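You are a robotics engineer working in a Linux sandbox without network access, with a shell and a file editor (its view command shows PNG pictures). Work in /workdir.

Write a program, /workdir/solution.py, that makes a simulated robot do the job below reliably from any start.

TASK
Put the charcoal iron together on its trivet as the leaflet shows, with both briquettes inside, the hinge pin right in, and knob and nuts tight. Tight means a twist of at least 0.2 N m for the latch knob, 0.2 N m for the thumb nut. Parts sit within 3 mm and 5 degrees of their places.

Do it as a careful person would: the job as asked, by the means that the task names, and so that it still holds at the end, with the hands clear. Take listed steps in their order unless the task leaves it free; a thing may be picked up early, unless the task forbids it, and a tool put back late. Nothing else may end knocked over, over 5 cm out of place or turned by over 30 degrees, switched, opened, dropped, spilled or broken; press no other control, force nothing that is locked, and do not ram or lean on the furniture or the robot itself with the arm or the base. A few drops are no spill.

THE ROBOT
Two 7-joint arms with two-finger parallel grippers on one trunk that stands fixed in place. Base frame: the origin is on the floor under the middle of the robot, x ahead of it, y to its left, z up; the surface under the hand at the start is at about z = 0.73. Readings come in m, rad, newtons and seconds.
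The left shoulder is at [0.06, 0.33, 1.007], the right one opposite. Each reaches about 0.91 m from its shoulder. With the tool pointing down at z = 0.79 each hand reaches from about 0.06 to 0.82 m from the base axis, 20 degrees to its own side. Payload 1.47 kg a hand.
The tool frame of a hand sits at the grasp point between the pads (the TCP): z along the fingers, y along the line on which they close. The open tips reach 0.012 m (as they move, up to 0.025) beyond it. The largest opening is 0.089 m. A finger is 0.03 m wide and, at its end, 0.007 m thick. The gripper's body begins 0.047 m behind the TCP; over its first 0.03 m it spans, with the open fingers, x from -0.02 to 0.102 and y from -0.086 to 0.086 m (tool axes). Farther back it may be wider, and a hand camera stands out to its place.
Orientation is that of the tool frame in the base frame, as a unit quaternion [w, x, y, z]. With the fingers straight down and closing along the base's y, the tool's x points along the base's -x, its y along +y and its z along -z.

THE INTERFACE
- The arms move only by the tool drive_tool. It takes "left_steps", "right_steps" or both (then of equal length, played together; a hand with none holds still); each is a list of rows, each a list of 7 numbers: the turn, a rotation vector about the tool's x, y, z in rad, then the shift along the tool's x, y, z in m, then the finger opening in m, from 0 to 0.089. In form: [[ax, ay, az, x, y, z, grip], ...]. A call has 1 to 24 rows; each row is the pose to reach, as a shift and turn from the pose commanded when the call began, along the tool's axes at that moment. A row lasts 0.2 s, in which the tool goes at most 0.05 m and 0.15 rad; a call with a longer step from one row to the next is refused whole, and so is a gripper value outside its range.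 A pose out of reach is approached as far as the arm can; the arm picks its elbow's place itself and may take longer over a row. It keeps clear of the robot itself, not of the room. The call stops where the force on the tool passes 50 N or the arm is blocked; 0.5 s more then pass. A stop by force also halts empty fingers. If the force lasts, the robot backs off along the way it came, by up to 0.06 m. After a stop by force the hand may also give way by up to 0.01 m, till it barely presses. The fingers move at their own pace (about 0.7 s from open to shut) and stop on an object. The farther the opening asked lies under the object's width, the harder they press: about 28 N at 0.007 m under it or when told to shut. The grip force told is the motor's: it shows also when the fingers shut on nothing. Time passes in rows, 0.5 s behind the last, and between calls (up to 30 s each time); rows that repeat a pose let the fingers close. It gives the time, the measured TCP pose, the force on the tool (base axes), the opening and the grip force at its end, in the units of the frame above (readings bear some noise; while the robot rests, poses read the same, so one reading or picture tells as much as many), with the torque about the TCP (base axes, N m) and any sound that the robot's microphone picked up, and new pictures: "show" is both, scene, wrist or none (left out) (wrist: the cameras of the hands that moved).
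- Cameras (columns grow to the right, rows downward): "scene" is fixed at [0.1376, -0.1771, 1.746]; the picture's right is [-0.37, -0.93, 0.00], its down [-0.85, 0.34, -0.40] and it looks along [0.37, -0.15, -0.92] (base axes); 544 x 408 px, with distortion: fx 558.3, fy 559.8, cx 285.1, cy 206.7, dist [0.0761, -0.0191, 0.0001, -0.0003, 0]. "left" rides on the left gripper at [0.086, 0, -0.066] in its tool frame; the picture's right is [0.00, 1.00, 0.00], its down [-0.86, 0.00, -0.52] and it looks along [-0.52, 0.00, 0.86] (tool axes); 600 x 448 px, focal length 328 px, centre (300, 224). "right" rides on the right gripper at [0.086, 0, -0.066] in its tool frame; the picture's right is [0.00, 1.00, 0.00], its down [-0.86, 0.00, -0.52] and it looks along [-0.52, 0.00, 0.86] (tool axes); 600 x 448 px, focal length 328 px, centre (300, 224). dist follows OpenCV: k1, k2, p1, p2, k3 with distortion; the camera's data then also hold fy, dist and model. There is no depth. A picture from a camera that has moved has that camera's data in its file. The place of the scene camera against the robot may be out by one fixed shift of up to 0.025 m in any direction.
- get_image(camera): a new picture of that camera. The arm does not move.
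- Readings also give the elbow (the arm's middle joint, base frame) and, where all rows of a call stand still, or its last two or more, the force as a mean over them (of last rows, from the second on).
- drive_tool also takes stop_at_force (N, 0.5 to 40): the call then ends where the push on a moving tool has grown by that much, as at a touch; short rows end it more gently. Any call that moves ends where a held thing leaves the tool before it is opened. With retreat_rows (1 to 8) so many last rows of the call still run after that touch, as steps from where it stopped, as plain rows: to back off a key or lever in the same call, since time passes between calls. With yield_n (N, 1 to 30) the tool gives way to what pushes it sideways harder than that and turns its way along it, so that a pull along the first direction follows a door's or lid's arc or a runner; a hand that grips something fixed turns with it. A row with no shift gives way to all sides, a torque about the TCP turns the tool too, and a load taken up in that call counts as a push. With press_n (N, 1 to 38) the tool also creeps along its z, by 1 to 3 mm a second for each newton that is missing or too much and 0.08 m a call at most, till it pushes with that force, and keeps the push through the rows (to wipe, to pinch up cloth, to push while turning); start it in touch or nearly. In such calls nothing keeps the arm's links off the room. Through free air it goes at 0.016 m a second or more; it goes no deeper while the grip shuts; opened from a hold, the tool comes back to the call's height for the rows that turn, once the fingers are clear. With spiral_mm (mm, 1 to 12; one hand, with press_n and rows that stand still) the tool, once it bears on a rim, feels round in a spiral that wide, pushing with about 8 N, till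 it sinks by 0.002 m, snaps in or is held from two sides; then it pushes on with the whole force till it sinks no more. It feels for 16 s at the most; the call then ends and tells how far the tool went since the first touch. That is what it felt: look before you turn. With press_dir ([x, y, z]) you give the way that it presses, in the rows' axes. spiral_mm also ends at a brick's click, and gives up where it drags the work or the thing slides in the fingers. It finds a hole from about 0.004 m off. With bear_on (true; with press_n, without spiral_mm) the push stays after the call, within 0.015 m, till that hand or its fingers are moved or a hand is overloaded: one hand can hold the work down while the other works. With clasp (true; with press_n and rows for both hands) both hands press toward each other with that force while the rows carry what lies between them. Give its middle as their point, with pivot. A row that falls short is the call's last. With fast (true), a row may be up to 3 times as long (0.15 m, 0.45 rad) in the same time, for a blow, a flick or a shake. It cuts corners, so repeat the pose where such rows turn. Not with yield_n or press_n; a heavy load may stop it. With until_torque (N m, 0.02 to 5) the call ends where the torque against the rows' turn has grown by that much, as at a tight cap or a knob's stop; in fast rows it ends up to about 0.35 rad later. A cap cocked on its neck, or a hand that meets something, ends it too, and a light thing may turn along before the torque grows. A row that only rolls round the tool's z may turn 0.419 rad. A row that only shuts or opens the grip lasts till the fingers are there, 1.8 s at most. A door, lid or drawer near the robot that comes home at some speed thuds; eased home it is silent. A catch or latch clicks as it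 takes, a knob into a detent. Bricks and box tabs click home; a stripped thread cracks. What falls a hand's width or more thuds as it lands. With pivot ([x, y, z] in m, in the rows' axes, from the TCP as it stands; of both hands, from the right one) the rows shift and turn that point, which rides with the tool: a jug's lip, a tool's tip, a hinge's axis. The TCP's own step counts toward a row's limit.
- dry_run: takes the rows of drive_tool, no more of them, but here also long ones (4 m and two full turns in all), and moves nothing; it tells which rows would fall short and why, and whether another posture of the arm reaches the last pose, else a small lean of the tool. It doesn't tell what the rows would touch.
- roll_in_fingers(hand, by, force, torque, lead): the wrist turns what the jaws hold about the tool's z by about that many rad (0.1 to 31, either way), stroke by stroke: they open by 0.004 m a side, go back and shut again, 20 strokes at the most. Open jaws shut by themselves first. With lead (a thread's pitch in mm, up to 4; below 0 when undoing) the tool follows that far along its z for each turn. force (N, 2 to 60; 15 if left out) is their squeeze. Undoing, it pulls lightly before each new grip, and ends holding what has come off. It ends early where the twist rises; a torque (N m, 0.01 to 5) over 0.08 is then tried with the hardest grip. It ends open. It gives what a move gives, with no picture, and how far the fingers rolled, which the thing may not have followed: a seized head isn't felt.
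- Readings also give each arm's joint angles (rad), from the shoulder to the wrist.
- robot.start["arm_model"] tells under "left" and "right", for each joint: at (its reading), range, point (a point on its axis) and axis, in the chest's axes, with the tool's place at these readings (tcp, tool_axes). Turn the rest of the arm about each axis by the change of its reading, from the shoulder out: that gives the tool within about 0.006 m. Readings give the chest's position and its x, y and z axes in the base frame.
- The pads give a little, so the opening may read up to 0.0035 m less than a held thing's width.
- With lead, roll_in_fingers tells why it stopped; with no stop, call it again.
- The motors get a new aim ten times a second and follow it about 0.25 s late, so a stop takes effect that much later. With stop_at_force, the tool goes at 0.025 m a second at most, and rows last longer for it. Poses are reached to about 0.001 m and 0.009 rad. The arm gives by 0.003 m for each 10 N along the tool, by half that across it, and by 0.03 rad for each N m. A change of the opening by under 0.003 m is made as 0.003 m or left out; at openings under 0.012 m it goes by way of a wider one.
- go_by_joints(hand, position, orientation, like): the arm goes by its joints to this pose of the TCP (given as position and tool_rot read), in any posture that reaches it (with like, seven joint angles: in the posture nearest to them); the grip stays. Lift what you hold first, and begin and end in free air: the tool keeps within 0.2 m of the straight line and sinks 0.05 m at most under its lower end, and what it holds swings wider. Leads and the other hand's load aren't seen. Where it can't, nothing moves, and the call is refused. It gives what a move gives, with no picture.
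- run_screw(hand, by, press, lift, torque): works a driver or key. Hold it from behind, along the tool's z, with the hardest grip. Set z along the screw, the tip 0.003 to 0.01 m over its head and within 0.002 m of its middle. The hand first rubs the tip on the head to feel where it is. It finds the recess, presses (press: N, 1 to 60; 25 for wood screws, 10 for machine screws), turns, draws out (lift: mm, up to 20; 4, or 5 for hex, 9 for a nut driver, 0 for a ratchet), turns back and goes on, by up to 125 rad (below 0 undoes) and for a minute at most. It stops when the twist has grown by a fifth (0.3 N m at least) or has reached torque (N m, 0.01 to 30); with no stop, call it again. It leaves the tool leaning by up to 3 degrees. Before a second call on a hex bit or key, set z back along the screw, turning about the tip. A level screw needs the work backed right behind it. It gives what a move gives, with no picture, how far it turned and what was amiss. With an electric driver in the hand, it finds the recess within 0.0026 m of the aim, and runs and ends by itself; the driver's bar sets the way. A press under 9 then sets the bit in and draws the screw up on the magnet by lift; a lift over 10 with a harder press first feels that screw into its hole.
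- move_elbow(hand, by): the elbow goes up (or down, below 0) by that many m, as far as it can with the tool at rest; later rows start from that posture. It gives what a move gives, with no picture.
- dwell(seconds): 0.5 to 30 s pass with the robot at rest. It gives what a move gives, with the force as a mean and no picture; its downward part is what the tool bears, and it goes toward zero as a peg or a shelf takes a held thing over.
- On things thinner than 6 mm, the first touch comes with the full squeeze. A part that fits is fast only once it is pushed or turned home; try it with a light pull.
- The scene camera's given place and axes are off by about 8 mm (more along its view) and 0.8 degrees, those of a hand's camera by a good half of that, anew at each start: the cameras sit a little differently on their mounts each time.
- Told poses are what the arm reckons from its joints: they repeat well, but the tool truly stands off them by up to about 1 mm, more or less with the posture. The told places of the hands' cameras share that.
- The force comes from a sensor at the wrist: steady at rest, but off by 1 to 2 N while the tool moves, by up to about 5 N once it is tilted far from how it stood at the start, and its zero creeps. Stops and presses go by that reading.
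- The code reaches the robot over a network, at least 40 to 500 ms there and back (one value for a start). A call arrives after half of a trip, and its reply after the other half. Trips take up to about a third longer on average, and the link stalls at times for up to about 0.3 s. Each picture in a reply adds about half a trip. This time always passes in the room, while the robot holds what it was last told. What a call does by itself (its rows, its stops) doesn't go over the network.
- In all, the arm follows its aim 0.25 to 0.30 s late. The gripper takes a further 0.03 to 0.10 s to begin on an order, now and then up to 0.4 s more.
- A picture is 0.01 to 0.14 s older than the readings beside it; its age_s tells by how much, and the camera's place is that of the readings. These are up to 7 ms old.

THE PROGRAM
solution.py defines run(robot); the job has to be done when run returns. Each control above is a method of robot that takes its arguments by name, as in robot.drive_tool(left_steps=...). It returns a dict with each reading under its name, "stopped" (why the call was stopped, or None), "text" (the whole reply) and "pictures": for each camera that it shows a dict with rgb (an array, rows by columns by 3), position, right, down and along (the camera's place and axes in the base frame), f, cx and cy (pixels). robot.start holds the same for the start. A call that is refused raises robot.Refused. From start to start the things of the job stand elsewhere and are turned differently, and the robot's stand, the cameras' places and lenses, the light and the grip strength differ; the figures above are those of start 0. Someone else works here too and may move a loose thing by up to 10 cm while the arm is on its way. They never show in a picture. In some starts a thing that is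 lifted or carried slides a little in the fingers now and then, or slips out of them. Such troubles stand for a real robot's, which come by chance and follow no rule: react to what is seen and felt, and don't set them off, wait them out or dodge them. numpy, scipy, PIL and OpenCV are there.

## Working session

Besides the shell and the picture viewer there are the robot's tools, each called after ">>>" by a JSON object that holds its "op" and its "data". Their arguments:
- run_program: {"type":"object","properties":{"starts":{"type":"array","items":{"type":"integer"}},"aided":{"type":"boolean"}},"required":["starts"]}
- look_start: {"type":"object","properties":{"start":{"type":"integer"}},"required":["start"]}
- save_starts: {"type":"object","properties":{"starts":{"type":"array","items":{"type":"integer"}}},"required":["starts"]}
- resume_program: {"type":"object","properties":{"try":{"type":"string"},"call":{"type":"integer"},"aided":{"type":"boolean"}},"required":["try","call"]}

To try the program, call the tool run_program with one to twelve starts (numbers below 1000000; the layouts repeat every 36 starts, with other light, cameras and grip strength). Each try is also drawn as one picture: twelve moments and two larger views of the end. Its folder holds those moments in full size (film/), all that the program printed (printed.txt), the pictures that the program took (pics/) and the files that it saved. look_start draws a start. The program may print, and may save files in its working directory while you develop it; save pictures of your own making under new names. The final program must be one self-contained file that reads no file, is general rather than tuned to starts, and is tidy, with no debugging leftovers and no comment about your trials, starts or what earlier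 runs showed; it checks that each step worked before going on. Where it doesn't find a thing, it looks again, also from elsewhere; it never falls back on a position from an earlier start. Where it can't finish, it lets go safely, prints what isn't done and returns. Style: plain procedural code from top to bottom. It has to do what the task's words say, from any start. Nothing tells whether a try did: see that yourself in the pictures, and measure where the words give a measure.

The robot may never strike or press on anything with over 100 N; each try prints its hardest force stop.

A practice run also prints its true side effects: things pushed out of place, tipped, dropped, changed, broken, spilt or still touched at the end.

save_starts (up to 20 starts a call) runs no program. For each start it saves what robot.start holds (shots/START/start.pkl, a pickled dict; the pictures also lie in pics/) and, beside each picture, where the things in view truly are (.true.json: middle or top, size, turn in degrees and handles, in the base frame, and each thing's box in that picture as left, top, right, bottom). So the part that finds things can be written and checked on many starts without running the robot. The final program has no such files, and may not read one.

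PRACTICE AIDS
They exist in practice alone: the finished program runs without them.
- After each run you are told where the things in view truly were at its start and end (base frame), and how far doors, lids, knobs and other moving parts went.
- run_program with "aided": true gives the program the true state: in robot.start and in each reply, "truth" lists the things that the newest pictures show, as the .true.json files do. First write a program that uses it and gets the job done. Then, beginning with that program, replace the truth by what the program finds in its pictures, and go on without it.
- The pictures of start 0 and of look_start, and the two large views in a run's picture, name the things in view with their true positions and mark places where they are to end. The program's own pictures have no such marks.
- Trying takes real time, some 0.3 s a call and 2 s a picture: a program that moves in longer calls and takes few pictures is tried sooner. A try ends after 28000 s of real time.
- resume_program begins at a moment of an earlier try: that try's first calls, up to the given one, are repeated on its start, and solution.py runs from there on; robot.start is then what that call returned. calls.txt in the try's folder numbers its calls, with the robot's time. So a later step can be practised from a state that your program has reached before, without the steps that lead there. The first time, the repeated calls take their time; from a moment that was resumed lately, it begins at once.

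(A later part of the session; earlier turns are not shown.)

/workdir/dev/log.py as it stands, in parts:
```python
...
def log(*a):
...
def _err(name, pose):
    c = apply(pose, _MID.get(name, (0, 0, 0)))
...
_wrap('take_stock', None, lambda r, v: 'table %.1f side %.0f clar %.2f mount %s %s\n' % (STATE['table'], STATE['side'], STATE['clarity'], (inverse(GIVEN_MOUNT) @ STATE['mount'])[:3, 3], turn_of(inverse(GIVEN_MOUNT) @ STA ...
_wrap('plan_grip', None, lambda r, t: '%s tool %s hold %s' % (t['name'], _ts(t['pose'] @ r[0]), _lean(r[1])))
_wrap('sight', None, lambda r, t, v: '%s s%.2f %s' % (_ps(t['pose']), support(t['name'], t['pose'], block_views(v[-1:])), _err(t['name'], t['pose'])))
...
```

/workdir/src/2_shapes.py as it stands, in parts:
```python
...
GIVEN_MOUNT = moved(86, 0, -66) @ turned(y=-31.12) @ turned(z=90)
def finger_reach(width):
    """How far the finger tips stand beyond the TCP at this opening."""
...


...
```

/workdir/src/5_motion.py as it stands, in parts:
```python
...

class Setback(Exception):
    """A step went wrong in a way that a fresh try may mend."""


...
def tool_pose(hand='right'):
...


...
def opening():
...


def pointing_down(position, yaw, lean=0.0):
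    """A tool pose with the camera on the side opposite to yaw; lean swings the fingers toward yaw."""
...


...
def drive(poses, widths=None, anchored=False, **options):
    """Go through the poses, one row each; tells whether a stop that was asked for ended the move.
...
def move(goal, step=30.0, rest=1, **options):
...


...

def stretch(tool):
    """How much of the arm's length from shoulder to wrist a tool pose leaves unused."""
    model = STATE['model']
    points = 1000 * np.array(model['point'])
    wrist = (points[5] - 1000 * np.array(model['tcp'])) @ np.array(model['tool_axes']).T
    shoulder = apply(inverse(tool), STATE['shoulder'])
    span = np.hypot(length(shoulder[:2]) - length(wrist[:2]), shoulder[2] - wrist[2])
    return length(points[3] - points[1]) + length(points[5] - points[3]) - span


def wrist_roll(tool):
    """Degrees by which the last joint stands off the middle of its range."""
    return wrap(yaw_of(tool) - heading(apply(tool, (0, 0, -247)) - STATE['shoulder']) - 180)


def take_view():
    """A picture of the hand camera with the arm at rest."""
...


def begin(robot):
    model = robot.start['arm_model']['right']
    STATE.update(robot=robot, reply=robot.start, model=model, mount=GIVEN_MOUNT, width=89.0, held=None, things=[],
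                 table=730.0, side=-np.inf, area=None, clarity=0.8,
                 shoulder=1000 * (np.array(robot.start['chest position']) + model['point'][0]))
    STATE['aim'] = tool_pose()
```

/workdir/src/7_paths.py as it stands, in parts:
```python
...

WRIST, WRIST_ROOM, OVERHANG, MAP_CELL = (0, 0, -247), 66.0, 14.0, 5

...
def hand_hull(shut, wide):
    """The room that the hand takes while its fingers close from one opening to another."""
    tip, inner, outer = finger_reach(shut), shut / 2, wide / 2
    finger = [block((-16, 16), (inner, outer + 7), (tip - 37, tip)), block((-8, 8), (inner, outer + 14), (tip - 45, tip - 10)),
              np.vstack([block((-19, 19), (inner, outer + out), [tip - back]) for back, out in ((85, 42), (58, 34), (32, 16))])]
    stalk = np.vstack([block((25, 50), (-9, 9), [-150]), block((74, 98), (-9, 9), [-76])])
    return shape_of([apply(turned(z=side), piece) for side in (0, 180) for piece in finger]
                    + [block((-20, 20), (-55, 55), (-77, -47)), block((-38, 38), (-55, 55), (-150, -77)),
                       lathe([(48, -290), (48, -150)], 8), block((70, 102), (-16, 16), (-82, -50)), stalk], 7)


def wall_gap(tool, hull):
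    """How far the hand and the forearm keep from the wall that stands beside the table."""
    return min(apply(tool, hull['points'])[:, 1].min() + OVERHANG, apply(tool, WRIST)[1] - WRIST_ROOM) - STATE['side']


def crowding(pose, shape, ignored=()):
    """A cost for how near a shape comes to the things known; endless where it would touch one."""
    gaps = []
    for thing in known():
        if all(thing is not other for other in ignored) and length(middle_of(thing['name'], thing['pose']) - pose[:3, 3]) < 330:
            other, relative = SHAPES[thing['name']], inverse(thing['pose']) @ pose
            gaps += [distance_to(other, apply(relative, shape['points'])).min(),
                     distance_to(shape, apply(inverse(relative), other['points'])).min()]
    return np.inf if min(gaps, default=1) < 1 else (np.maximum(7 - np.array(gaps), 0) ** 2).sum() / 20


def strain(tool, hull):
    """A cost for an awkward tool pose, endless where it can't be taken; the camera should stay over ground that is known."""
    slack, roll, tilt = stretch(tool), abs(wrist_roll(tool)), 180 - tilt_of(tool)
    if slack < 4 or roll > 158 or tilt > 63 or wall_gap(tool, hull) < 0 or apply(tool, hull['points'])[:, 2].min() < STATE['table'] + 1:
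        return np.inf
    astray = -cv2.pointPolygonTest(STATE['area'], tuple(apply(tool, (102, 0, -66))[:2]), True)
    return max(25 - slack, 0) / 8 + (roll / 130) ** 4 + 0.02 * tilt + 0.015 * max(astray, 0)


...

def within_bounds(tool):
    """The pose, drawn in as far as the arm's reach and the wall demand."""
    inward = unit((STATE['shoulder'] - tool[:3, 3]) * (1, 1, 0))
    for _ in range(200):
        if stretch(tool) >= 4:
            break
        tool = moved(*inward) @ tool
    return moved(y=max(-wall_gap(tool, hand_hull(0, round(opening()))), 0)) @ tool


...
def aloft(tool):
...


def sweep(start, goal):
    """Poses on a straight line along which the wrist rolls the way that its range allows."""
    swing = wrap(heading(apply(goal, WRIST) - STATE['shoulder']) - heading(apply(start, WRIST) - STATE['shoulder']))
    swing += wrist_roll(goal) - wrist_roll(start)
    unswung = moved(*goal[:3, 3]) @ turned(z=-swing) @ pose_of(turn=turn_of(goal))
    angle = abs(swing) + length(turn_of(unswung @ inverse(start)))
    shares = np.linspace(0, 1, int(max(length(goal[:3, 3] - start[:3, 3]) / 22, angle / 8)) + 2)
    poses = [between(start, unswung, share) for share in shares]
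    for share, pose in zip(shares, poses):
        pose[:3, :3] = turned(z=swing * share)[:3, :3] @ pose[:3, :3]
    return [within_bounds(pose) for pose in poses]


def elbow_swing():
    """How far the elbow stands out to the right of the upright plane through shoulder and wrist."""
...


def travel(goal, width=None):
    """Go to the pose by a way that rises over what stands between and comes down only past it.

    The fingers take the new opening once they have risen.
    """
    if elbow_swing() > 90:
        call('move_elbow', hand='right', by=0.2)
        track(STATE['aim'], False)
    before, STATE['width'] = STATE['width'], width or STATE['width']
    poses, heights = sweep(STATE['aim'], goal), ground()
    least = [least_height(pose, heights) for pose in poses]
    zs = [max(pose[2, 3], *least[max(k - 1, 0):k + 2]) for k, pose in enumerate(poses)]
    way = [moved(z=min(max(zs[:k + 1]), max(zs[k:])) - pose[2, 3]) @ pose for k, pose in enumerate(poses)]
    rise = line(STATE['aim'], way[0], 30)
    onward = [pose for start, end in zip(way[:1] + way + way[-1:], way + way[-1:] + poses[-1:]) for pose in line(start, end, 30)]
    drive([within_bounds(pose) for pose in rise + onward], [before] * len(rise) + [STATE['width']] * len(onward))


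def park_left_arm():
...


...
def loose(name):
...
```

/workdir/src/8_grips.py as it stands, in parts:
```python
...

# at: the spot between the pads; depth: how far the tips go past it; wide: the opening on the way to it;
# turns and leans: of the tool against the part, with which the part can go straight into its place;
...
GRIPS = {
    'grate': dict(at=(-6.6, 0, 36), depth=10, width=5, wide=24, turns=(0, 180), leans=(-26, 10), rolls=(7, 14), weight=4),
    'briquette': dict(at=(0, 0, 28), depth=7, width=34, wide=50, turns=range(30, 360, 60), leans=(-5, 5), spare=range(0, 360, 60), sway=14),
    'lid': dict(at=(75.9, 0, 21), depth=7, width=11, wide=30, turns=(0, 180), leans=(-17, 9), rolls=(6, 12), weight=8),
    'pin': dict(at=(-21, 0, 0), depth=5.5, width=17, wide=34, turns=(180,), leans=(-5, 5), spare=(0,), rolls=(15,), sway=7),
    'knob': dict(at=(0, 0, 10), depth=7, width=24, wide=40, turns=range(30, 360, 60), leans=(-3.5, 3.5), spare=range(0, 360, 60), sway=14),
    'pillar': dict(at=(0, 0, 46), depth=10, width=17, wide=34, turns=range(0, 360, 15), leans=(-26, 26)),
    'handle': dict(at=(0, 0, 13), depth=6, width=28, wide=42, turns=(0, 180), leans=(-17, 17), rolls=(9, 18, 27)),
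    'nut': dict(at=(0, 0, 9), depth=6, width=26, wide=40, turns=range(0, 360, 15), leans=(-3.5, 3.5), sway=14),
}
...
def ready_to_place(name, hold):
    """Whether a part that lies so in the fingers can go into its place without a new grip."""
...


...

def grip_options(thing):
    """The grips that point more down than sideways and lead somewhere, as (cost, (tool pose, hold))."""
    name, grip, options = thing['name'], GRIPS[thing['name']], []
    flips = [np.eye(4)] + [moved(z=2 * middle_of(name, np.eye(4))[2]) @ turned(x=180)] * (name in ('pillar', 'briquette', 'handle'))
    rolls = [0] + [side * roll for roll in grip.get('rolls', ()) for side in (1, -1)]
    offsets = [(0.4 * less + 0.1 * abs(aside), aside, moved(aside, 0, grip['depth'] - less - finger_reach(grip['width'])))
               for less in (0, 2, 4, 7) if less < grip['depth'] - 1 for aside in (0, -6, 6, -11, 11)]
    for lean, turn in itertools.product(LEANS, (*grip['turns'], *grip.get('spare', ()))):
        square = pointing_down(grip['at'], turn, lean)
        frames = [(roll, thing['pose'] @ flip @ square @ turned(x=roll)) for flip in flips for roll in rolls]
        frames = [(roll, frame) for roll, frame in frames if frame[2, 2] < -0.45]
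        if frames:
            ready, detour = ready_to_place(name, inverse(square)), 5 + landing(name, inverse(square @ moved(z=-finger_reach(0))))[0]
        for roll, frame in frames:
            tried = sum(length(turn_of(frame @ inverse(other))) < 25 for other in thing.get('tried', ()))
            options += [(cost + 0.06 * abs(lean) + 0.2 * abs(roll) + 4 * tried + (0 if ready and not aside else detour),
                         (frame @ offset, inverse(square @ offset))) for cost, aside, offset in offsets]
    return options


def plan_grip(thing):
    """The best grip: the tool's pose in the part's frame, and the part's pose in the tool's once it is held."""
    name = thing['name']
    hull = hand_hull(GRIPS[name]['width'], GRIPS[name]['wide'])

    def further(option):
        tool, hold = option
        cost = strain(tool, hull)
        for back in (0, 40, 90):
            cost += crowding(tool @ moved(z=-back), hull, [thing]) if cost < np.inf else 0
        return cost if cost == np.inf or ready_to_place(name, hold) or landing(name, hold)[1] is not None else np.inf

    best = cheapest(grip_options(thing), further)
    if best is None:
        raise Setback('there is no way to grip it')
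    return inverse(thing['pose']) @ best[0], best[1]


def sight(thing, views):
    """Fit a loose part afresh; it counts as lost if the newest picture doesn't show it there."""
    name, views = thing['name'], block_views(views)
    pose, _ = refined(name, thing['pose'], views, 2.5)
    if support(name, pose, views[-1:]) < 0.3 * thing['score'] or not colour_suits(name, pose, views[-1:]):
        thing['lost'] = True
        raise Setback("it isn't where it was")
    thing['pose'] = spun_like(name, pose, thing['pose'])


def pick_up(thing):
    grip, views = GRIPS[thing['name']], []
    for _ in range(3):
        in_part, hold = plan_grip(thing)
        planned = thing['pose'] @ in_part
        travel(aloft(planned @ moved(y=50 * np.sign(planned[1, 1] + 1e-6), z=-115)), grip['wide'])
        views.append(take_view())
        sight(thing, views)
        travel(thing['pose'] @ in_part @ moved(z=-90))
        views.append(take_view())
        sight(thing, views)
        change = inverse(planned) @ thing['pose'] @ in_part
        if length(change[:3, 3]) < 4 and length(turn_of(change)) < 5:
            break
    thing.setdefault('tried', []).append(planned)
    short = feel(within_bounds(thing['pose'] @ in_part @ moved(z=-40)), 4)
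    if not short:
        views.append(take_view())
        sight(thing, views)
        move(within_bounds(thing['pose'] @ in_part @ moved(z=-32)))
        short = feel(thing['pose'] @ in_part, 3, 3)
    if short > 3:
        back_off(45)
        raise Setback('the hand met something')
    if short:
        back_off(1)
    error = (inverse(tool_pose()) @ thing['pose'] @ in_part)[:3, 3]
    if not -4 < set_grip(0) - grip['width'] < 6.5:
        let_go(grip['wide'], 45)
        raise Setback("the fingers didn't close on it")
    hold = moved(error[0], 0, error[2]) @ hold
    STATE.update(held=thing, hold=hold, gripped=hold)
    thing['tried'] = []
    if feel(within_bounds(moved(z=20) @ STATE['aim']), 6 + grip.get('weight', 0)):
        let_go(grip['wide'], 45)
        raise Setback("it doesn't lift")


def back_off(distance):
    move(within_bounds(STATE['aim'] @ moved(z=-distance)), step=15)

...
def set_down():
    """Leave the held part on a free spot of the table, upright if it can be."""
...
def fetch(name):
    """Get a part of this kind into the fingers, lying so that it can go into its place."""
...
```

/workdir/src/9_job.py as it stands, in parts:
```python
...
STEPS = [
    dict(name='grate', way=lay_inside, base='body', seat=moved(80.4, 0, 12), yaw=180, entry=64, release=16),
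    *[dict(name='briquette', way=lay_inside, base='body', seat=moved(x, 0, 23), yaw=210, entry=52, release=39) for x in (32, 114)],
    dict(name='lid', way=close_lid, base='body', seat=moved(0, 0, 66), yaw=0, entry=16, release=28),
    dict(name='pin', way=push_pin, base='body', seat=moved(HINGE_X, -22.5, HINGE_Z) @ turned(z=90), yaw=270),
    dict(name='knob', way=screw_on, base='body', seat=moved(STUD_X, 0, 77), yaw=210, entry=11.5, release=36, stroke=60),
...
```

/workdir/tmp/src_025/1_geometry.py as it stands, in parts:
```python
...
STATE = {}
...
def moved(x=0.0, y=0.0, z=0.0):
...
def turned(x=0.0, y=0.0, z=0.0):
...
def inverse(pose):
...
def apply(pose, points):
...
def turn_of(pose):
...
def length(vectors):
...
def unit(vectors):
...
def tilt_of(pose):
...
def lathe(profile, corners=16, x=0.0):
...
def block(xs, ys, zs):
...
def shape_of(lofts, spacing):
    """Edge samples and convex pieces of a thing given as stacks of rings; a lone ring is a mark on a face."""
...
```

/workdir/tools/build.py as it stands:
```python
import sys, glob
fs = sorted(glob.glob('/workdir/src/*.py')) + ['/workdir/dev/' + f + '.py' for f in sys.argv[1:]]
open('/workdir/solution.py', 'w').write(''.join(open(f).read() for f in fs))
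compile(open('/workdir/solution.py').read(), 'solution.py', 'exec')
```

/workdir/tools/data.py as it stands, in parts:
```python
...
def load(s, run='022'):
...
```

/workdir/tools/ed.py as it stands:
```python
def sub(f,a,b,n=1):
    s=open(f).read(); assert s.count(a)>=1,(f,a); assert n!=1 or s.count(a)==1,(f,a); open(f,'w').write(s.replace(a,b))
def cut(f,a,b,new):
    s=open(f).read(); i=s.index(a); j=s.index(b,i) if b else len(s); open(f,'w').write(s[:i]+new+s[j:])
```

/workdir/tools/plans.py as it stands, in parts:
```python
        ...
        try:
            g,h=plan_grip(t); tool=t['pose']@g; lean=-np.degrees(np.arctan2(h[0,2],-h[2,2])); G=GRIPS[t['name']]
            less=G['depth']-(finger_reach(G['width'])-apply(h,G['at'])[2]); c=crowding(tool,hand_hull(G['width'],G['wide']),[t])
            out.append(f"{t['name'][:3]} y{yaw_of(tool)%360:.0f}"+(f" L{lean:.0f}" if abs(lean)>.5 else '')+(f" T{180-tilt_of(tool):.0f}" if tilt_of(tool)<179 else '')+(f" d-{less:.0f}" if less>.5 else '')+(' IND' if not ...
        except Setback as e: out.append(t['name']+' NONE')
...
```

```bash
cd /workdir && python3 - <<'E'
exec(open('tools/ed.py').read())
f='src/7_paths.py'
sub(f,"WRIST, WRIST_ROOM, OVERHANG, MAP_CELL = (0, 0, -247), 66.0, 14.0, 5","OVERHANG, WRIST_ROOM, ELBOW_ROOM, MAP_CELL = 7.0, 66.0, 155.0, 5")
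cut(f,"    finger = [block((-16","def wall_gap",'''    links = [block((-19, 19), (inner, outer + out), [tip - back]) for back, out in ((85, 42), (58, 34), (32, 16))]
    knuckle = [block((-7, 7), (inner, y), [z]) for y, z in ((50, -95), (51 + 0.45 * wide, -35 - 0.25 * wide), (outer + 26, tip - 50))]
    finger = [block((-16, 16), (inner, outer + 7), (tip - 37, tip)), block((-8, 8), (inner, outer + 14), (tip - 45, tip - 10)),
              np.vstack(links), np.vstack(knuckle)]
    stalk = np.vstack([block((25, 50), (-9, 9), [-150]), block((74, 98), (-9, 9), [-76])])
    return shape_of([apply(turned(z=side), piece) for side in (0, 180) for piece in finger]
                    + [block((-20, 20), (-55, 55), (-77, -47)), block((-38, 38), (-55, 55), (-150, -77)),
                       lathe([(48, -290), (48, -150)], 8), block((72, 109), (-13, 13), (-92, -50)), stalk], 7)


''')
sub(f,"def crowding(",'''def elbow_gap(tool):
    """How far the elbow keeps from the wall when it stands in the plane of the shoulder and the tool's axis."""
    reach = apply(tool, WRIST) - STATE['shoulder']
    along = np.clip((UPPER_ARM ** 2 - FOREARM ** 2 + reach @ reach) / (2 * length(reach)), 0, UPPER_ARM)
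    lift = np.cross(unit(reach), np.cross(unit(reach), tool[:3, 2]))
    elbow = STATE['shoulder'] + along * unit(reach) + np.sqrt(UPPER_ARM ** 2 - along ** 2) * unit(lift)
    return elbow[1] - ELBOW_ROOM - STATE['side'] if lift[2] > 0.25 else -np.inf


def crowding(''')
sub(f,"""    if slack < 4 or roll > 158 or tilt > 63 or wall_gap(tool, hull) < 0 or apply(tool, hull['points'])[:, 2].min() < STATE['table'] + 1:
        return np.inf
""","""    if slack < 4 or roll > 158 or tilt > 63 or min(elbow_gap(tool), elbow_gap(tool @ moved(z=-100))) < 0:
        return np.inf
    if wall_gap(tool, hull) < 0 or apply(tool, hull['points'])[:, 2].min() < STATE['table'] + 1:
        return np.inf
""")
sub(f,'def within_bounds(tool):','def within_bounds(tool, margin=0.0):')
sub(f,"max(-wall_gap(tool, hand_hull(0, round(opening()))), 0)","max(margin - wall_gap(tool, hand_hull(0, round(max(opening(), STATE['width'])))), 0)")
sub(f,"    return [within_bounds(pose) for pose in poses]\n","    return [within_bounds(pose, 6) for pose in poses]\n")
sub(f,"drive([within_bounds(pose) for pose in rise + onward]","drive([within_bounds(pose, 6) for pose in rise + onward]")
sub(f,"if elbow_swing() > 90:","if elbow_swing() > np.clip(elbow_gap(goal), 40, 90):")
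f='src/5_motion.py'
cut(f,"def stretch(tool):","def wrist_roll",'''def stretch(tool):
    """How much of the arm's length from shoulder to wrist a tool pose leaves unused."""
    shoulder = apply(inverse(tool), STATE['shoulder'])
    return UPPER_ARM + FOREARM - np.hypot(length(shoulder[:2]) - WRIST_OFFSET, shoulder[2] - WRIST[2])


''')
sub(f,"apply(tool, (0, 0, -247))","apply(tool, WRIST)")
sub(f,"class Setback","UPPER_ARM, FOREARM, WRIST, WRIST_OFFSET = 297.6, 351.2, (0, 0, -247), 76.0\n\n\nclass Setback")
sub(f,"""    model = robot.start['arm_model']['right']
    STATE.update(robot=robot, reply=robot.start, model=model, mount=GIVEN_MOUNT, width=89.0, held=None, things=[],
                 table=730.0, side=-np.inf, area=None, clarity=0.8,
                 shoulder=1000 * (np.array(robot.start['chest position']) + model['point'][0]))
""","""    shoulder = 1000 * (np.array(robot.start['chest position']) + robot.start['arm_model']['right']['point'][0])
    STATE.update(robot=robot, reply=robot.start, shoulder=shoulder, mount=GIVEN_MOUNT, width=89.0, held=None, things=[],
                 table=730.0, side=-np.inf, area=None, clarity=0.8)
""")
f='src/8_grips.py'
sub(f,"depth: how far the tips go past it;","depths: how far the tips may go past it;")
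for a,b in (("36), depth=10","36), depths=(10, 8, 6, 3)"),("28), depth=7","28), depths=(7, 5, 3)"),("21), depth=7","21), depths=(7, 5, 3)"),("depth=5.5","depths=(5.5, 3.5, 1.5)"),
            ("10), depth=7","10), depths=(7, 5, 3)"),("46), depth=10","46), depths=(10, 8, 6, 3)"),("13), depth=6, width=28, wide=42","13), depths=(6, 4, 2, 0.5, -1.5), width=28, wide=38"),("9), depth=6","9), depths=(6, 4, 2)"),("rolls=(9, 18, 27)","rolls=(9, 18, 25, 30)")): sub(f,a,b)
sub(f,"""    offsets = [(0.4 * less + 0.1 * abs(aside), aside, moved(aside, 0, grip['depth'] - less - finger_reach(grip['width'])))
               for less in (0, 2, 4, 7) if less < grip['depth'] - 1 for aside in (0, -6, 6, -11, 11)]
""","""    offsets = [(0.4 * (grip['depths'][0] - depth) + 0.1 * abs(aside), aside, moved(aside, 0, depth - finger_reach(grip['width'])))
               for depth in grip['depths'] for aside in (0, -6, 6, -11, 11)]
""")
sub(f,"def grip_options(thing):","def grip_options(thing, tried):")
sub(f,"""            tried = sum(length(turn_of(frame @ inverse(other))) < 25 for other in thing.get('tried', ()))
            options += [(cost + 0.06 * abs(lean) + 0.2 * abs(roll) + 4 * tried +""","""            failures = sum(length(turn_of(frame @ inverse(other))) < 25 for other in tried)
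            options += [(cost + 0.06 * abs(lean) + 0.2 * abs(roll) + 4 * failures +""")
sub(f,"def plan_grip(thing):","def plan_grip(thing, tried):")
sub(f,"grip_options(thing), further","grip_options(thing, tried), further")
sub(f,"        thing['lost'] = True\n        raise Setback(\"it isn't where it was\")","        thing.update(lost=True, tried=[])\n        raise Setback(\"it isn't where it was\")")
sub(f,"""    grip, views = GRIPS[thing['name']], []
    for _ in range(3):
        in_part, hold = plan_grip(thing)
        planned = thing['pose'] @ in_part
""","""    grip, tried, views = GRIPS[thing['name']], thing.get('tried', []), []
    for _ in range(3):
        in_part, hold = plan_grip(thing, tried)
        planned = thing['pose'] @ in_part
        thing['tried'] = tried + [planned]
""")
sub(f,"    thing.setdefault('tried', []).append(planned)\n","")
sub(f,"""    error = (inverse(tool_pose()) @ thing['pose'] @ in_part)[:3, 3]
""","""    unsquared = inverse(tool_pose()) @ thing['pose']
    error = (unsquared @ in_part)[:3, 3]
""")
sub(f,"""        raise Setback("it doesn't lift")
""","""        raise Setback("it doesn't lift")
    if opening() > grip['width'] + 3.2:
        STATE.update(hold=unsquared, gripped=unsquared)
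""")
sub('dev/log.py',"lambda r, t: '%s tool %s hold","lambda r, t, tr: '%s tool %s hold")
sub('tools/plans.py',"plan_grip(t)","plan_grip(t,[])")
sub('tools/plans.py',"G['depth']","G['depths'][0]")
sub('tools/plans.py',"+(f' c{c:.1f}' if c>1 else '')","+(f' c{c:.1f}' if c>1 else '')+(f' wall{wall_gap(tool,hand_hull(G[\"width\"],G[\"wide\"])):.0f}' if wall_gap(tool,hand_hull(G['width'],G['wide']))<8 else '')+(f' el{elbow_gap(tool):.0f}' if elbow_gap(tool)<40 else '')")
E
grep -n "model'\]" src/*.py; export OMP_NUM_THREADS=1 OPENBLAS_NUM_THREADS=1; (python3 tools/plans.py 0 1 2 3 4 5 > tmp/o1 2>&1 & python3 tools/plans.py 6 7 8 9 10 11 > tmp/o2 2>&1; wait); cat tmp/o1 tmp/o2
```

```text
src/5_motion.py:138:    shoulder = 1000 * (np.array(robot.start['chest position']) + robot.start['arm_model']['right']['point'][0])
0 5s gra y160, bri y181, bri y198, lid y267, pin y180 d-2, kno y261 L8 T8 IND, pil y166, pil y205 L-8 T8, han y111, nut y93, nut y65
1 5s gra y272, bri y208, bri y149, lid y265, pin y180 d-2 el38, kno y120, pil y180, pil y195, han y178 T30 d-8 wall4, nut y166, nut y267
2 5s gra y262, bri y211, bri y201, lid y256, pin y180 d-2 el38, kno y205, pil y211, pil y256, han y101, nut y253, nut y121
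3 5s gra y265, bri y201, bri y260, lid y269, pin y180 d-2, kno y161 d-2, pil y192, pil y252, han y214 L-8 T8, nut y161, nut y149 d-2
4 14s gra y179, bri y128, bri y151, lid y83, pin y180 d-2 el39, kno y242 L16 T9 IND wall2, pil y282, pil y168, han y112, nut y88 L16 T16 IND el10, nut y168
5 6s gra y169 L-8 T8, bri y195, bri y148, lid y95, pin y180 d-2 el35, kno y158 d-2, pil y226, pil y176, han y261, nut y222 d-2, nut y164 d-2
6 7s gra y270, bri y225, bri y208, lid y96, pin y180 d-2, kno y157 d-2, pil y198, pil y146, han y256, nut y165, nut y91 L45 T8 d-4 IND c1.9
7 8s gra y92, bri y187, bri y168, lid y256, pin y180 d-2 IND, kno y265 d-2, pil y197 L-8 T8, pil y206 L8 T8 wall6, han y128, nut y150 d-2, nut y170
8 5s gra y172, bri y210, bri y163, lid y94, pin y180 d-2, kno y198, pil y152, pil y184, han y215 L8 T8 wall3, nut y45 T15 d-4 c3.3, nut y152
9 6s gra y293, bri y204, bri y156, lid y266, pin y180 d-2, kno y219 IND wall0, pil y182, pil y152, han y246, nut y104 d-2, nut y92
10 6s gra y207, bri y245, bri y184, lid y267, pin y180 d-2, kno y196, pil y109, pil y130, han y128, nut y163, nut y177
11 5s gra y263, bri y202, bri y165, lid y254, pin y180 d-2 el34, kno y212 el39, pil y162, pil y238 L8 T8 wall2, han y85, nut y234 T11 d-4, nut y256 d-2
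```

```bash
cd /workdir && cat > dev/odd.py <<'E'

def _odd(step):
    if step is not STEPS[0]: return True
    for name in GRIPS:
        for t in list(loose(name)):
            try:
                g, h = plan_grip(t, [])
                if ready_to_place(name, h) and tilt_of(t['pose'] @ g) > 170: continue
            except Setback: pass
            log('==== odd', name)
            STATE['things'] = [t] + [u for u in STATE['things'] if u is not t]
            for _ in range(3):
                try:
                    fetch(name); take_view(); log('GOT', name, _err(name, tool_pose() @ STATE['hold'])); set_down(); travel(aloft(STATE['aim'] @ moved(z=-60))); take_view(); log('LEFT', _err(name, t['pose'])); break
                except Setback as e: log('fail', e)
    return True
carry_out = _odd
E
python3 tools/build.py log odd
```

```text
(no output)
```

>>> {"op": "run_program", "data": {"starts": [1,4,6,8], "aided": true}}

```text
start 1: the program ran to its end; ended at 168 s after 55 calls; force stops 0; side effects: none; picture: runs/029_start1/film.png
truly, at the start (base frame, m): fire grate middle [0.632, -0.019, 0.754], turned -88.0 degrees; charcoal briquette middle [0.366, 0.024, 0.748], turned -61.0 degrees; charcoal briquette middle [0.377, -0.105, 0.748], turned -122.0 degrees; iron lid middle [0.665, -0.227, 0.783], turned -95.0 degrees; hinge pin middle [0.537, -0.52, 0.746], turned -90.0 degrees; handle pillar middle [0.361, -0.348, 0.758], turned 164.0 degrees; handle pillar middle [0.362, -0.204, 0.758], turned -101.0 degrees; wooden handle middle [0.545, -0.583, 0.743], turned -2.0 degrees; latch knob middle [0.504, -0.434, 0.753], turned -62.0 degrees; thumb nut middle [0.63, -0.399, 0.737], turned 112.0 degrees; thumb nut middle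 [0.726, -0.409, 0.737], turned 62.0 degrees; charcoal iron body middle [0.51, -0.243, 0.791], turned -90.0 degrees; pressure screw middle [0.555, 0.115, 0.767], turned -90.0 degrees; wing nut middle [0.485, 0.145, 0.749], turned -90.0 degrees; crank middle [0.372, 0.18, 0.741], turned 0.0 degrees
truly, at the end (base frame, m): fire grate middle [0.632, -0.019, 0.754], turned -88.0 degrees; charcoal briquette middle [0.366, 0.024, 0.748], turned -61.0 degrees; charcoal briquette middle [0.377, -0.105, 0.748], turned -122.0 degrees; iron lid middle [0.665, -0.227, 0.783], turned -95.0 degrees; hinge pin middle [0.537, -0.52, 0.746], turned -90.0 degrees; handle pillar middle [0.361, -0.348, 0.758], turned 164.0 degrees; handle pillar middle [0.362, -0.204, 0.758], turned -101.0 degrees; wooden handle middle [0.472, -0.022, 0.743], turned 29.0 degrees; latch knob middle [0.504, -0.434, 0.753], turned -62.0 degrees; thumb nut middle [0.63, -0.399, 0.737], turned 112.0 degrees; thumb nut middle [0.726, -0.409, 0.737], turned 62.0 degrees; pressure screw middle [0.555, 0.115, 0.767], turned -90.0 degrees; wing nut middle [0.485, 0.145, 0.749], turned -90.0 degrees; spacer tube middle [0.63, 0.1, 0.764], turned -90.0 degrees; charcoal iron body middle [0.51, -0.243, 0.791], turned -90.0 degrees; spacer tube middle [0.63, 0.15, 0.764], turned -90.0 degrees
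done

start 4: the program ran to its end; ended at 262 s after 111 calls; force stops 0; side effects: none; picture: runs/029_start4/film.png
truly, at the start (base frame, m): fire grate middle [0.559, -0.012, 0.754], turned 179.0 degrees; charcoal briquette middle [0.385, 0.076, 0.748], turned 61.0 degrees; charcoal briquette middle [0.411, -0.14, 0.748], turned -23.0 degrees; iron lid middle [0.66, -0.421, 0.783], turned -97.0 degrees; hinge pin middle [0.537, -0.52, 0.746], turned -90.0 degrees; handle pillar middle [0.372, -0.44, 0.758], turned 11.0 degrees; handle pillar middle [0.676, -0.141, 0.758], turned -170.0 degrees; wooden handle middle [0.386, -0.269, 0.743], turned 112.0 degrees; latch knob middle [0.451, -0.552, 0.747], turned 62.0 degrees; thumb nut middle [0.452, -0.376, 0.737], turned -90.0 degrees; thumb nut middle [0.518, -0.442, 0.745], turned -101.0 degrees; pressure screw middle [0.555, 0.115, 0.767], turned -90.0 degrees; wing nut middle [0.485, 0.145, 0.749], turned -90.0 degrees; charcoal iron body middle [0.51, -0.243, 0.791], turned -90.0 degrees; crank middle [0.372, 0.18, 0.741], turned 0.0 degrees; spacer tube middle [0.63, 0.1, 0.764], turned -90.0 degrees
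truly, at the end (base frame, m): fire grate middle [0.559, -0.012, 0.754], turned 179.0 degrees; charcoal briquette middle [0.385, 0.076, 0.748], turned 61.0 degrees; charcoal briquette middle [0.411, -0.14, 0.748], turned -23.0 degrees; iron lid middle [0.66, -0.421, 0.783], turned -97.0 degrees; hinge pin middle [0.537, -0.52, 0.746], turned -90.0 degrees; handle pillar middle [0.372, -0.44, 0.758], turned 11.0 degrees; handle pillar middle [0.676, -0.141, 0.758], turned -170.0 degrees; wooden handle middle [0.386, -0.269, 0.743], turned 112.0 degrees; latch knob middle [0.65, -0.24, 0.745], turned -60.0 degrees; thumb nut middle [0.4, -0.039, 0.737], turned 29.0 degrees; thumb nut middle [0.518, -0.442, 0.745], turned -101.0 degrees; pressure screw middle [0.555, 0.115, 0.767], turned -90.0 degrees; charcoal iron body middle [0.51, -0.243, 0.791], turned -90.0 degrees; wing nut middle [0.485, 0.145, 0.749], turned -90.0 degrees; crank middle [0.372, 0.18, 0.741], turned 0.0 degrees; spacer tube middle [0.63, 0.1, 0.764], turned -90.0 degrees
done

start 6: the program ran to its end; ended at 229 s after 98 calls; force stops 0; side effects: none; picture: runs/029_start6/film.png
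truly, at the start (base frame, m): fire grate middle [0.452, -0.066, 0.754], turned -90.0 degrees; charcoal briquette middle [0.32, -0.042, 0.748], turned 178.0 degrees; charcoal briquette middle [0.313, -0.178, 0.748], turned 134.0 degrees; iron lid middle [0.591, -0.329, 0.783], turned -84.0 degrees; hinge pin middle [0.487, -0.57, 0.746], turned -90.0 degrees; handle pillar middle [0.341, -0.279, 0.758], turned 48.0 degrees; handle pillar middle [0.365, -0.372, 0.758], turned 72.0 degrees; wooden handle middle [0.298, -0.386, 0.743], turned -104.0 degrees; latch knob middle [0.405, -0.536, 0.753], turned 37.0 degrees; thumb nut middle [0.422, -0.434, 0.742], turned -69.0 degrees; thumb nut middle [0.458, -0.506, 0.745], turned 165.0 degrees; pressure screw middle [0.505, 0.065, 0.767], turned -90.0 degrees; wing nut middle [0.435, 0.095, 0.749], turned -90.0 degrees; charcoal iron body middle [0.46, -0.293, 0.791], turned -90.0 degrees; spacer tube middle [0.58, 0.05, 0.764], turned -90.0 degrees; crank middle [0.322, 0.13, 0.741], turned 0.0 degrees
truly, at the end (base frame, m): fire grate middle [0.452, -0.066, 0.754], turned -90.0 degrees; charcoal briquette middle [0.32, -0.042, 0.748], turned 178.0 degrees; charcoal briquette middle [0.313, -0.178, 0.748], turned 134.0 degrees; iron lid middle [0.591, -0.329, 0.783], turned -84.0 degrees; hinge pin middle [0.487, -0.57, 0.746], turned -90.0 degrees; handle pillar middle [0.341, -0.279, 0.758], turned 48.0 degrees; handle pillar middle [0.365, -0.372, 0.758], turned 72.0 degrees; wooden handle middle [0.298, -0.386, 0.743], turned -104.0 degrees; latch knob middle [0.405, -0.536, 0.753], turned 37.0 degrees; thumb nut middle [0.344, -0.447, 0.743], turned -92.0 degrees; thumb nut middle [0.458, -0.506, 0.745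], turned 165.0 degrees; charcoal iron body middle [0.46, -0.293, 0.791], turned -90.0 degrees; upper roller middle [0.324, 0.44, 0.759], turned 180.0 degrees; lower roller middle [0.404, 0.425, 0.759], turned 180.0 degrees; wing nut middle [0.435, 0.18, 0.749], turned -90.0 degrees; thick washer middle [0.515, 0.195, 0.749], turned -90.0 degrees
done

start 8: the program ran to its end; ended at 191 s after 78 calls; force stops 0; side effects: none; picture: runs/029_start8/film.png
truly, at the start (base frame, m): fire grate middle [0.6, -0.112, 0.754], turned 172.0 degrees; charcoal briquette middle [0.353, 0.034, 0.748], turned 13.0 degrees; charcoal briquette middle [0.427, -0.122, 0.748], turned 60.0 degrees; iron lid middle [0.661, -0.355, 0.783], turned -86.0 degrees; hinge pin middle [0.538, -0.57, 0.746], turned -90.0 degrees; handle pillar middle [0.375, -0.325, 0.758], turned 23.0 degrees; handle pillar middle [0.348, -0.518, 0.758], turned 49.0 degrees; wooden handle middle [0.382, -0.599, 0.743], turned -145.0 degrees; latch knob middle [0.48, -0.497, 0.753], turned -102.0 degrees; thumb nut middle [0.463, -0.43, 0.739], turned -98.0 degrees; thumb nut middle [0.403, -0.47, 0.737], turned 176.0 degrees; pressure screw middle [0.555, 0.065, 0.767], turned -90.0 degrees; wing nut middle [0.485, 0.095, 0.749], turned -90.0 degrees; crank middle [0.372, 0.13, 0.741], turned 0.0 degrees; charcoal iron body middle [0.51, -0.293, 0.791], turned -90.0 degrees; spacer tube middle [0.63, 0.05, 0.764], turned -90.0 degrees
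truly, at the end (base frame, m): fire grate middle [0.6, -0.112, 0.754], turned 172.0 degrees; charcoal briquette middle [0.353, 0.034, 0.748], turned 13.0 degrees; charcoal briquette middle [0.427, -0.122, 0.748], turned 60.0 degrees; iron lid middle [0.661, -0.355, 0.783], turned -86.0 degrees; handle pillar middle [0.375, -0.325, 0.758], turned 23.0 degrees; handle pillar middle [0.348, -0.518, 0.758], turned 49.0 degrees; wooden handle middle [0.382, -0.599, 0.743], turned -145.0 degrees; thumb nut middle [0.396, -0.396, 0.737], turned -14.0 degrees; thumb nut middle [0.403, -0.47, 0.737], turned 176.0 degrees; charcoal iron body middle [0.51, -0.293, 0.791], turned -90.0 degrees; upper roller middle [0.374, 0.44, 0.759], turned -180.0 degrees; lower roller middle [0.454, 0.426, 0.759], turned -180.0 degrees; wing nut middle [0.485, 0.18, 0.749], turned -90.0 degrees; crank middle [0.372, 0.13, 0.741], turned 0.0 degrees; thick washer middle [0.565, 0.195, 0.749], turned -90.0 degrees
done
```

```bash
cd /workdir; for s in 1 4 6 8; do echo "--- $s"; sed -n '/==== odd/,$p' runs/029_start$s/trace.txt | grep -v "FINAL\|let_go\|set_down start" | awk '!(/sight/ && p ~ /sight/){print} {p=$0}' | cut -c1-150; done
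```

```text
--- 1
  32    94 ==== odd handle
  32    94 plan_grip -> handle tool [ 546.3 -568.7  765.7] y177.6 t30.0 hold [ 0.   0.  39.3] lean 0.0 side 0.0
  34   116 sight -> [ 546.2 -583.   729.4] y177.5 t0.0 s0.92 err [ 1.2  0.  -0.6] dy-0.5 truetilt 0
  42   135 pick_up -> w29.6 hold [ 0.1  0.  39.4] lean 0.0 side 0.0
  43   136 measure_hold -> [ 0.5  0.5 39.3] lean 0.5 side 0.0 s0.24 err [ 2.  -0.2  4.9] dy0.9 truetilt 12
  44   138 GOT handle err [ 2.  -0.2  4.9] dy0.9 truetilt 12
  48   151 feel -> 14.7 F [ 0.5 -0.3  0. ]
  53   161 LEFT err [ 2.  -1.5 -0.8] dy1.0 truetilt 0
  53   161 plan_grip -> nut tool [ 630.5 -397.9  756.8] y165.9 t0.0 hold [ 0.   0.  27.9] lean 0.0 side -0.0
  53   161 plan_grip -> nut tool [ 726.2 -407.9  757.3] y273.0 t0.0 hold [ 0.   0.  27.9] lean 0.0 side 0.0
  55   167 END cpu 24
--- 4
  32    79 ==== odd knob
  32    79 plan_grip -> knob tool [ 448.6 -559.8  758.1] y242.2 t9.5 hold [13.8  0.  27.5] lean 16.0 side -0.0
  35   102 sight -> [ 450.9 -550.9  728.5] y33.1 t8.9 s0.99 err [-0.4 -1.3 -3.2] dy1.1 truetilt 9
  43   117 pick_up -> w26.5 hold [14.1  0.  27.8] lean 16.0 side -0.0
  44   118 measure_hold -> [14.1  0.2 27.7] lean 16.3 side -0.0 s0.81 err [ 0.1 -0.8 -2.3] dy0.6 truetilt 9
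  48   130 feel -> 5.9 F [ 0.2 -0.3 -0.2]
  51   134 plan_grip -> knob tool [ 650.1 -239.5  756.3] y120.0 t0.0 hold [ 0.   0.  27.9] lean 0.0 side -0.0
  53   138 sight -> [ 651.4 -240.7  728.5] y-90.2 t0.0 s0.96 err [ 0.4  0.3 -1. ] dy0.8 truetilt 0
  61   153 pick_up -> w26.5 hold [ 0.6  0.  27.9] lean 0.0 side 0.0
  62   154 measure_hold -> [ 0.4  0.1 28. ] lean -0.3 side 0.0 s0.78 err [-0.1 -0.1 -1.3] dy0.5 truetilt 0
  63   155 GOT knob err [-0.  -0.1 -1.3] dy0.5 truetilt 0
  66   162 feel -> 6.5 F [-0.1  0.1  0.5]
  71   169 LEFT err [ 0.1  0.5 -1.1] dy-0.0 truetilt 0
  71   169 plan_grip -> pillar tool [ 676.6 -140.7  789.5] y281.1 t0.0 hold [ 0. -0. 61.] lean 0.0 side 0.0
  71   169 plan_grip -> pillar tool [ 372.4 -440.1  789.4] y162.1 t0.0 hold [ 0. -0. 61.] lean 0.0 side -0.0
  71   169 plan_grip -> handle tool [ 386.9 -268.5  759.6] y112.3 t0.0 hold [ 0.   0.  31.8] lean 0.0 side 0.0
  71   169 plan_grip -> nut tool [ 518.4 -442.   764.4] y166.3 t0.0 hold [ 0.   0.  27.9] lean 0.0 side -0.0
  71   169 plan_grip -> nut tool [ 452.6 -370.7  758.4] y90.2 t16.0 hold [13.5 -0.  27.5] lean 16.0 side -0.0
  71   169 ==== odd nut
  71   169 plan_grip -> nut tool [ 452.6 -370.7  758.4] y90.2 t16.0 hold [13.5 -0.  27.5] lean 16.0 side -0.0
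  73   191 sight -> [ 452.1 -375.3  728.2] y0.5 t0.0 s1.34 err [ 0.1  0.7 -1.8] dy-0.5 truetilt 0
  81   206 pick_up -> w26.5 hold [13.5  0.  28. ] lean 16.0 side 0.0
  82   206 measure_hold -> [12.8  0.1 28. ] lean 16.7 side 0.0 s0.89 err [ 0.3  1.  -1.9] dy-0.0 truetilt 0
  86   219 feel -> 6.0 F [ 0.5 -0.4 -0.3]
  89   223 plan_grip -> nut tool [400.1 -39.5 756.2] y225.0 t0.0 hold [ 0.  -0.  27.9] lean 0.0 side 0.0
  91   227 sight -> [400.3 -39.1 728.3] y119.7 t0.0 s1.32 err [-0.7 -0.1 -1.7] dy-0.3 truetilt 0
  99   242 pick_up -> w25.5 hold [-0.3 -0.  28.1] lean 0.0 side 0.0
 100   243 measure_hold -> [-0.2  0.1 28.2] lean 0.9 side -0.0 s0.93 err [ 0.1 -0.6 -1.7] dy-0.3 truetilt 0
 101   244 GOT nut err [ 0.1 -0.6 -1.6] dy-0.3 truetilt 0
 104   251 feel -> 6.0 F [0.  0.  0.1]
 109   258 LEFT err [ 0.1 -0.5 -1.6] dy-0.0 truetilt 0
 111   262 END cpu 44
--- 6
  33    83 ==== odd nut
  33    83 plan_grip -> nut tool [ 423.  -440.1  765.6] y90.5 t7.2 hold [-4.6  0.  29.2] lean 45.0 side 0.0
  35   116 sight -> [ 423.  -439.4  736.8] y90.3 t51.2 s1.00 err [ 1.   0.1 -0.8] dy0.3 truetilt 49
  43   131 pick_up -> w25.6 hold [-5.1  0.  28.6] lean 45.0 side 0.0
  44   132 measure_hold -> [-5.3 -0.  28.9] lean 45.4 side 0.0 s0.72 err [ 1.  -0.2  0.2] dy0.5 truetilt 49
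  47   144 feel -> 7.5 F [-0.9 -1.9 -0.8]
  50   148 plan_grip -> nut tool [ 338.4 -436.2  762.8] y150.0 t45.0 hold [-4.6  0.  25.2] lean 45.0 side 0.0
  52   150 sight -> [ 352.  -441.2  745.8] y-30.2 t92.0 s0.73 err [0.9 0.3 2.6] dy-0.2 truetilt 90
  54   152 plan_grip -> nut tool [ 335.  -431.5  763.5] y149.9 t32.7 hold [ 7.8  0.  23.4] lean 60.0 side 0.0
  56   155 sight -> [ 351.8 -441.1  747.6] y-29.8 t92.4 s0.74 err [0.7 0.4 4.3] dy0.2 truetilt 90
  63   166 feel -> 1.6 F [-0.4 -0.7 -0.4]
  66   171 pick_up -> w26.4 hold [ 7.2  0.  25.4] lean 60.0 side 0.0
  67   172 measure_hold -> [ 6.6  0.  25.6] lean 59.1 side -0.0 s0.80 err [ 0.8 -0.4 -2.1] dy0.4 truetilt 90
  70   181 feel -> 5.3 F [-0.2 -0.9 -0.4]
  73   185 plan_grip -> nut tool [ 338.7 -439.9  761. ] y360.0 t30.0 hold [-1.8  0.  23.4] lean -60.0 side -0.0
  74   187 ELBOW now 119
  77   197 sight -> [ 351.7 -446.9  743.6] y-1.1 t93.7 s0.60 err [0.7 0.3 0.2] dy-0.1 truetilt 90
  78   198 ELBOW now 240
  80   200 sight -> [ 351.9 -447.   743.3] y-1.6 t93.5 s0.57 err [ 0.9  0.2 -0.2] dy0.4 truetilt 90
  80   200 plan_grip -> nut tool [ 337.5 -446.6  761.8] y358.4 t33.5 hold [-1.8  0.  23.4] lean -60.0 side -0.0
  81   202 ELBOW now 235
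  83   204 sight -> [ 352.  -447.1  743.3] y-2.1 t93.4 s0.42 err [ 1.   0.2 -0.2] dy-0.1 truetilt 90
  84   206 ELBOW now 236
  86   208 sight -> [ 352.  -447.   743.3] y-2.2 t93.4 s0.53 err [ 1.   0.3 -0.1] dy-0.2 truetilt 90
  91   214 feel SETBACK row 1 steps farther than a row can; nothing moved
  91   214 fail row 1 steps farther than a row can; nothing moved
  91   214 plan_grip -> nut tool [ 459.1 -505.5  764.4] y167.0 t0.0 hold [ 0.   0.  27.9] lean 0.0 side -0.0
  92   216 ELBOW now 235
  93   219 STOPPED stopped in row 10 (right hand): the arm was blocked (forearm on something outside); the commanded pose is now the measured one _odd
  93   219 pick_up SETBACK stopped in row 10 (right hand): the arm was blocked (forearm on something outside); the commanded pose is now the measured 
  93   219 fail stopped in row 10 (right hand): the arm was blocked (forearm on something outside); the commanded pose is now the measured one
  93   219 plan_grip -> nut tool [ 337.8 -446.6  761.6] y358.3 t33.4 hold [-1.8  0.  23.4] lean -60.0 side -0.0
  94   221 ELBOW now 208
  95   223 STOPPED stopped in row 4 (right hand): the arm was blocked; the commanded pose is now the measured one _odd/fetch/pick_up/travel
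  95   223 pick_up SETBACK stopped in row 4 (right hand): the arm was blocked; the commanded pose is now the measured one
  95   223 fail stopped in row 4 (right hand): the arm was blocked; the commanded pose is now the measured one
  96   225 ELBOW now 229
  98   229 END cpu 42
--- 8
  33    81 ==== odd nut
  33    81 plan_grip -> nut tool [ 462.9 -423.9  762. ] y241.4 t15.6 hold [ 0.  -0.  31.9] lean 0.0 side -0.0
  36   106 sight -> [ 462.7 -432.8  729.6] y91.0 t11.3 s1.40 err [-0.4 -1.5 -2.6] dy-0.0 truetilt 14
  38   109 plan_grip -> nut tool [ 462.  -425.7  762.1] y61.2 t10.7 hold [ 0.   0.  31.9] lean 0.0 side 0.0
  41   118 sight -> [ 462.9 -431.8  730.3] y90.5 t10.7 s0.97 err [-0.4 -0.6 -1.8] dy0.5 truetilt 14
  49   134 pick_up -> w26.1 hold [ 0.1  0.  31.4] lean 0.0 side 0.0
  50   135 measure_hold -> [ 0.9 -0.  31.9] lean 5.3 side -0.0 s0.69 err [-0.  -0.  -1.4] dy-0.1 truetilt 14
  53   145 feel -> 6.4 F [-0.2  0.4  0.1]
  56   149 plan_grip -> nut tool [ 395.6 -395.8  756.4] y150.0 t0.0 hold [ 0.  -0.  27.9] lean 0.0 side 0.0
  58   154 sight -> [ 395.2 -396.   728.4] y179.9 t0.0 s1.44 err [ 0.2  0.  -1.6] dy-0.1 truetilt 0
  66   169 pick_up -> w25.5 hold [-0.1 -0.  27.7] lean 0.0 side 0.0
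  67   170 measure_hold -> [-0.1 -0.  28.1] lean 0.7 side -0.0 s0.97 err [-0.8  0.1 -2.4] dy0.1 truetilt 0
  68   171 GOT nut err [-0.7  0.  -2.3] dy0.1 truetilt 0
  71   178 feel -> 5.6 F [-0.4  0.  -0.3]
  76   186 LEFT err [-0.4  0.2 -1.4] dy0.0 truetilt 0
  76   186 plan_grip -> nut tool [ 403.1 -470.3  756.2] y163.4 t0.0 hold [ 0.   0.  27.9] lean 0.0 side -0.0
  78   190 END cpu 28
```

```bash
cd /workdir && python3 - <<'E'
import pickle,numpy as np
for s in range(12):
    d=pickle.load(open(f'/workdir/tmp/stock{s}.pkl','rb'))
    L=sorted((round(float(np.hypot(t['pose'][0,3]-60,t['pose'][1,3]+330))),t['name'],t['pose'][:2,3].round().tolist()) for t in d['things'])
    print(s,L[:2],L[-1])
m=pickle.load(open('/workdir/shots/0/start.pkl','rb'))['arm_model']['right']; print(m['range'],m['axis'][0])
E
cat > dev/w3.py <<'E'

def run(robot):
    begin(robot); park_left_arm(); STATE['side'] = -604
    def rep(tag, T):
        print(tag, 'err %.0f' % length(tool_pose()[:3, 3] - T[:3, 3]), 'sw %.0f' % elbow_swing(), 'ely %.0f' % (1000 * STATE['reply']['right_elbow'][1]), 'pred %.0f' % (elbow_gap(T) + ELBOW_ROOM - 604), 'd %.0f' % length((apply(T, WRIST) - STATE['shoulder'])[:2]), np.round(STATE['reply']['right_joint angles'], 1).tolist())
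    for x, y, yaw, lean in [(280, -330, 180, 0), (250, -330, 180, 0), (250, -400, 140, 0), (250, -250, 230, 0), (225, -330, 180, 0), (280, -400, 160, -15), (280, -330, 100, 16), (280, -330, 100, -16), (280, -330, 180, -16)]:
        try:
            travel(pointing_down((400, -300, 950), 180), 30)
            T = pointing_down((x, y, 765), yaw, lean)
            U = T @ moved(y=50 * np.sign(T[1, 1]), z=-115)
            travel(U); rep((x, y, yaw, lean), U)
            travel(T @ moved(z=-90)); rep('   near', T @ moved(z=-90))
            move(T); rep('   down', T); back_off(90)
        except Setback as e: print(x, y, e)
E
python3 tools/build.py w3
```

```text
0 [(277, 'briquette', [334.0, -291.0]), (300, 'pillar', [345.0, -422.0])] (596, 'nut', [626.0, -518.0])
1 [(302, 'pillar', [361.0, -348.0]), (328, 'pillar', [362.0, -203.0])] (671, 'nut', [726.0, -408.0])
2 [(317, 'handle', [377.0, -332.0]), (347, 'briquette', [361.0, -158.0])] (662, 'grate', [640.0, -11.0])
3 [(264, 'handle', [324.0, -334.0]), (362, 'briquette', [309.0, -67.0])] (606, 'lid', [632.0, -130.0])
4 [(331, 'pillar', [372.0, -440.0]), (332, 'handle', [387.0, -269.0])] (644, 'pillar', [676.0, -141.0])
5 [(424, 'pillar', [482.0, -373.0]), (449, 'handle', [481.0, -487.0])] (719, 'grate', [711.0, -26.0])
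6 [(245, 'handle', [298.0, -385.0]), (286, 'pillar', [342.0, -279.0])] (530, 'lid', [583.0, -241.0])
7 [(382, 'briquette', [442.0, -316.0]), (415, 'handle', [422.0, -534.0])] (727, 'pillar', [747.0, -568.0])
8 [(315, 'pillar', [375.0, -326.0]), (343, 'pillar', [347.0, -518.0])] (597, 'lid', [654.0, -268.0])
9 [(270, 'briquette', [324.0, -276.0]), (286, 'pillar', [346.0, -329.0])] (589, 'lid', [638.0, -215.0])
10 [(217, 'handle', [276.0, -315.0]), (259, 'pillar', [275.0, -474.0])] (478, 'lid', [533.0, -260.0])
11 [(433, 'pillar', [427.0, -559.0]), (456, 'handle', [514.0, -376.0])] (730, 'lid', [775.0, -183.0])
[[-3.05433, 3.05433], [-2.02458, 2.05949], [-3.05433, 3.05433], [-0.05236, 3.15905], [-3.05433, 3.05433], [-1.65806, 3.10669], [-3.05433, 3.05433]] [0.0, 0.0, 1.0]
```

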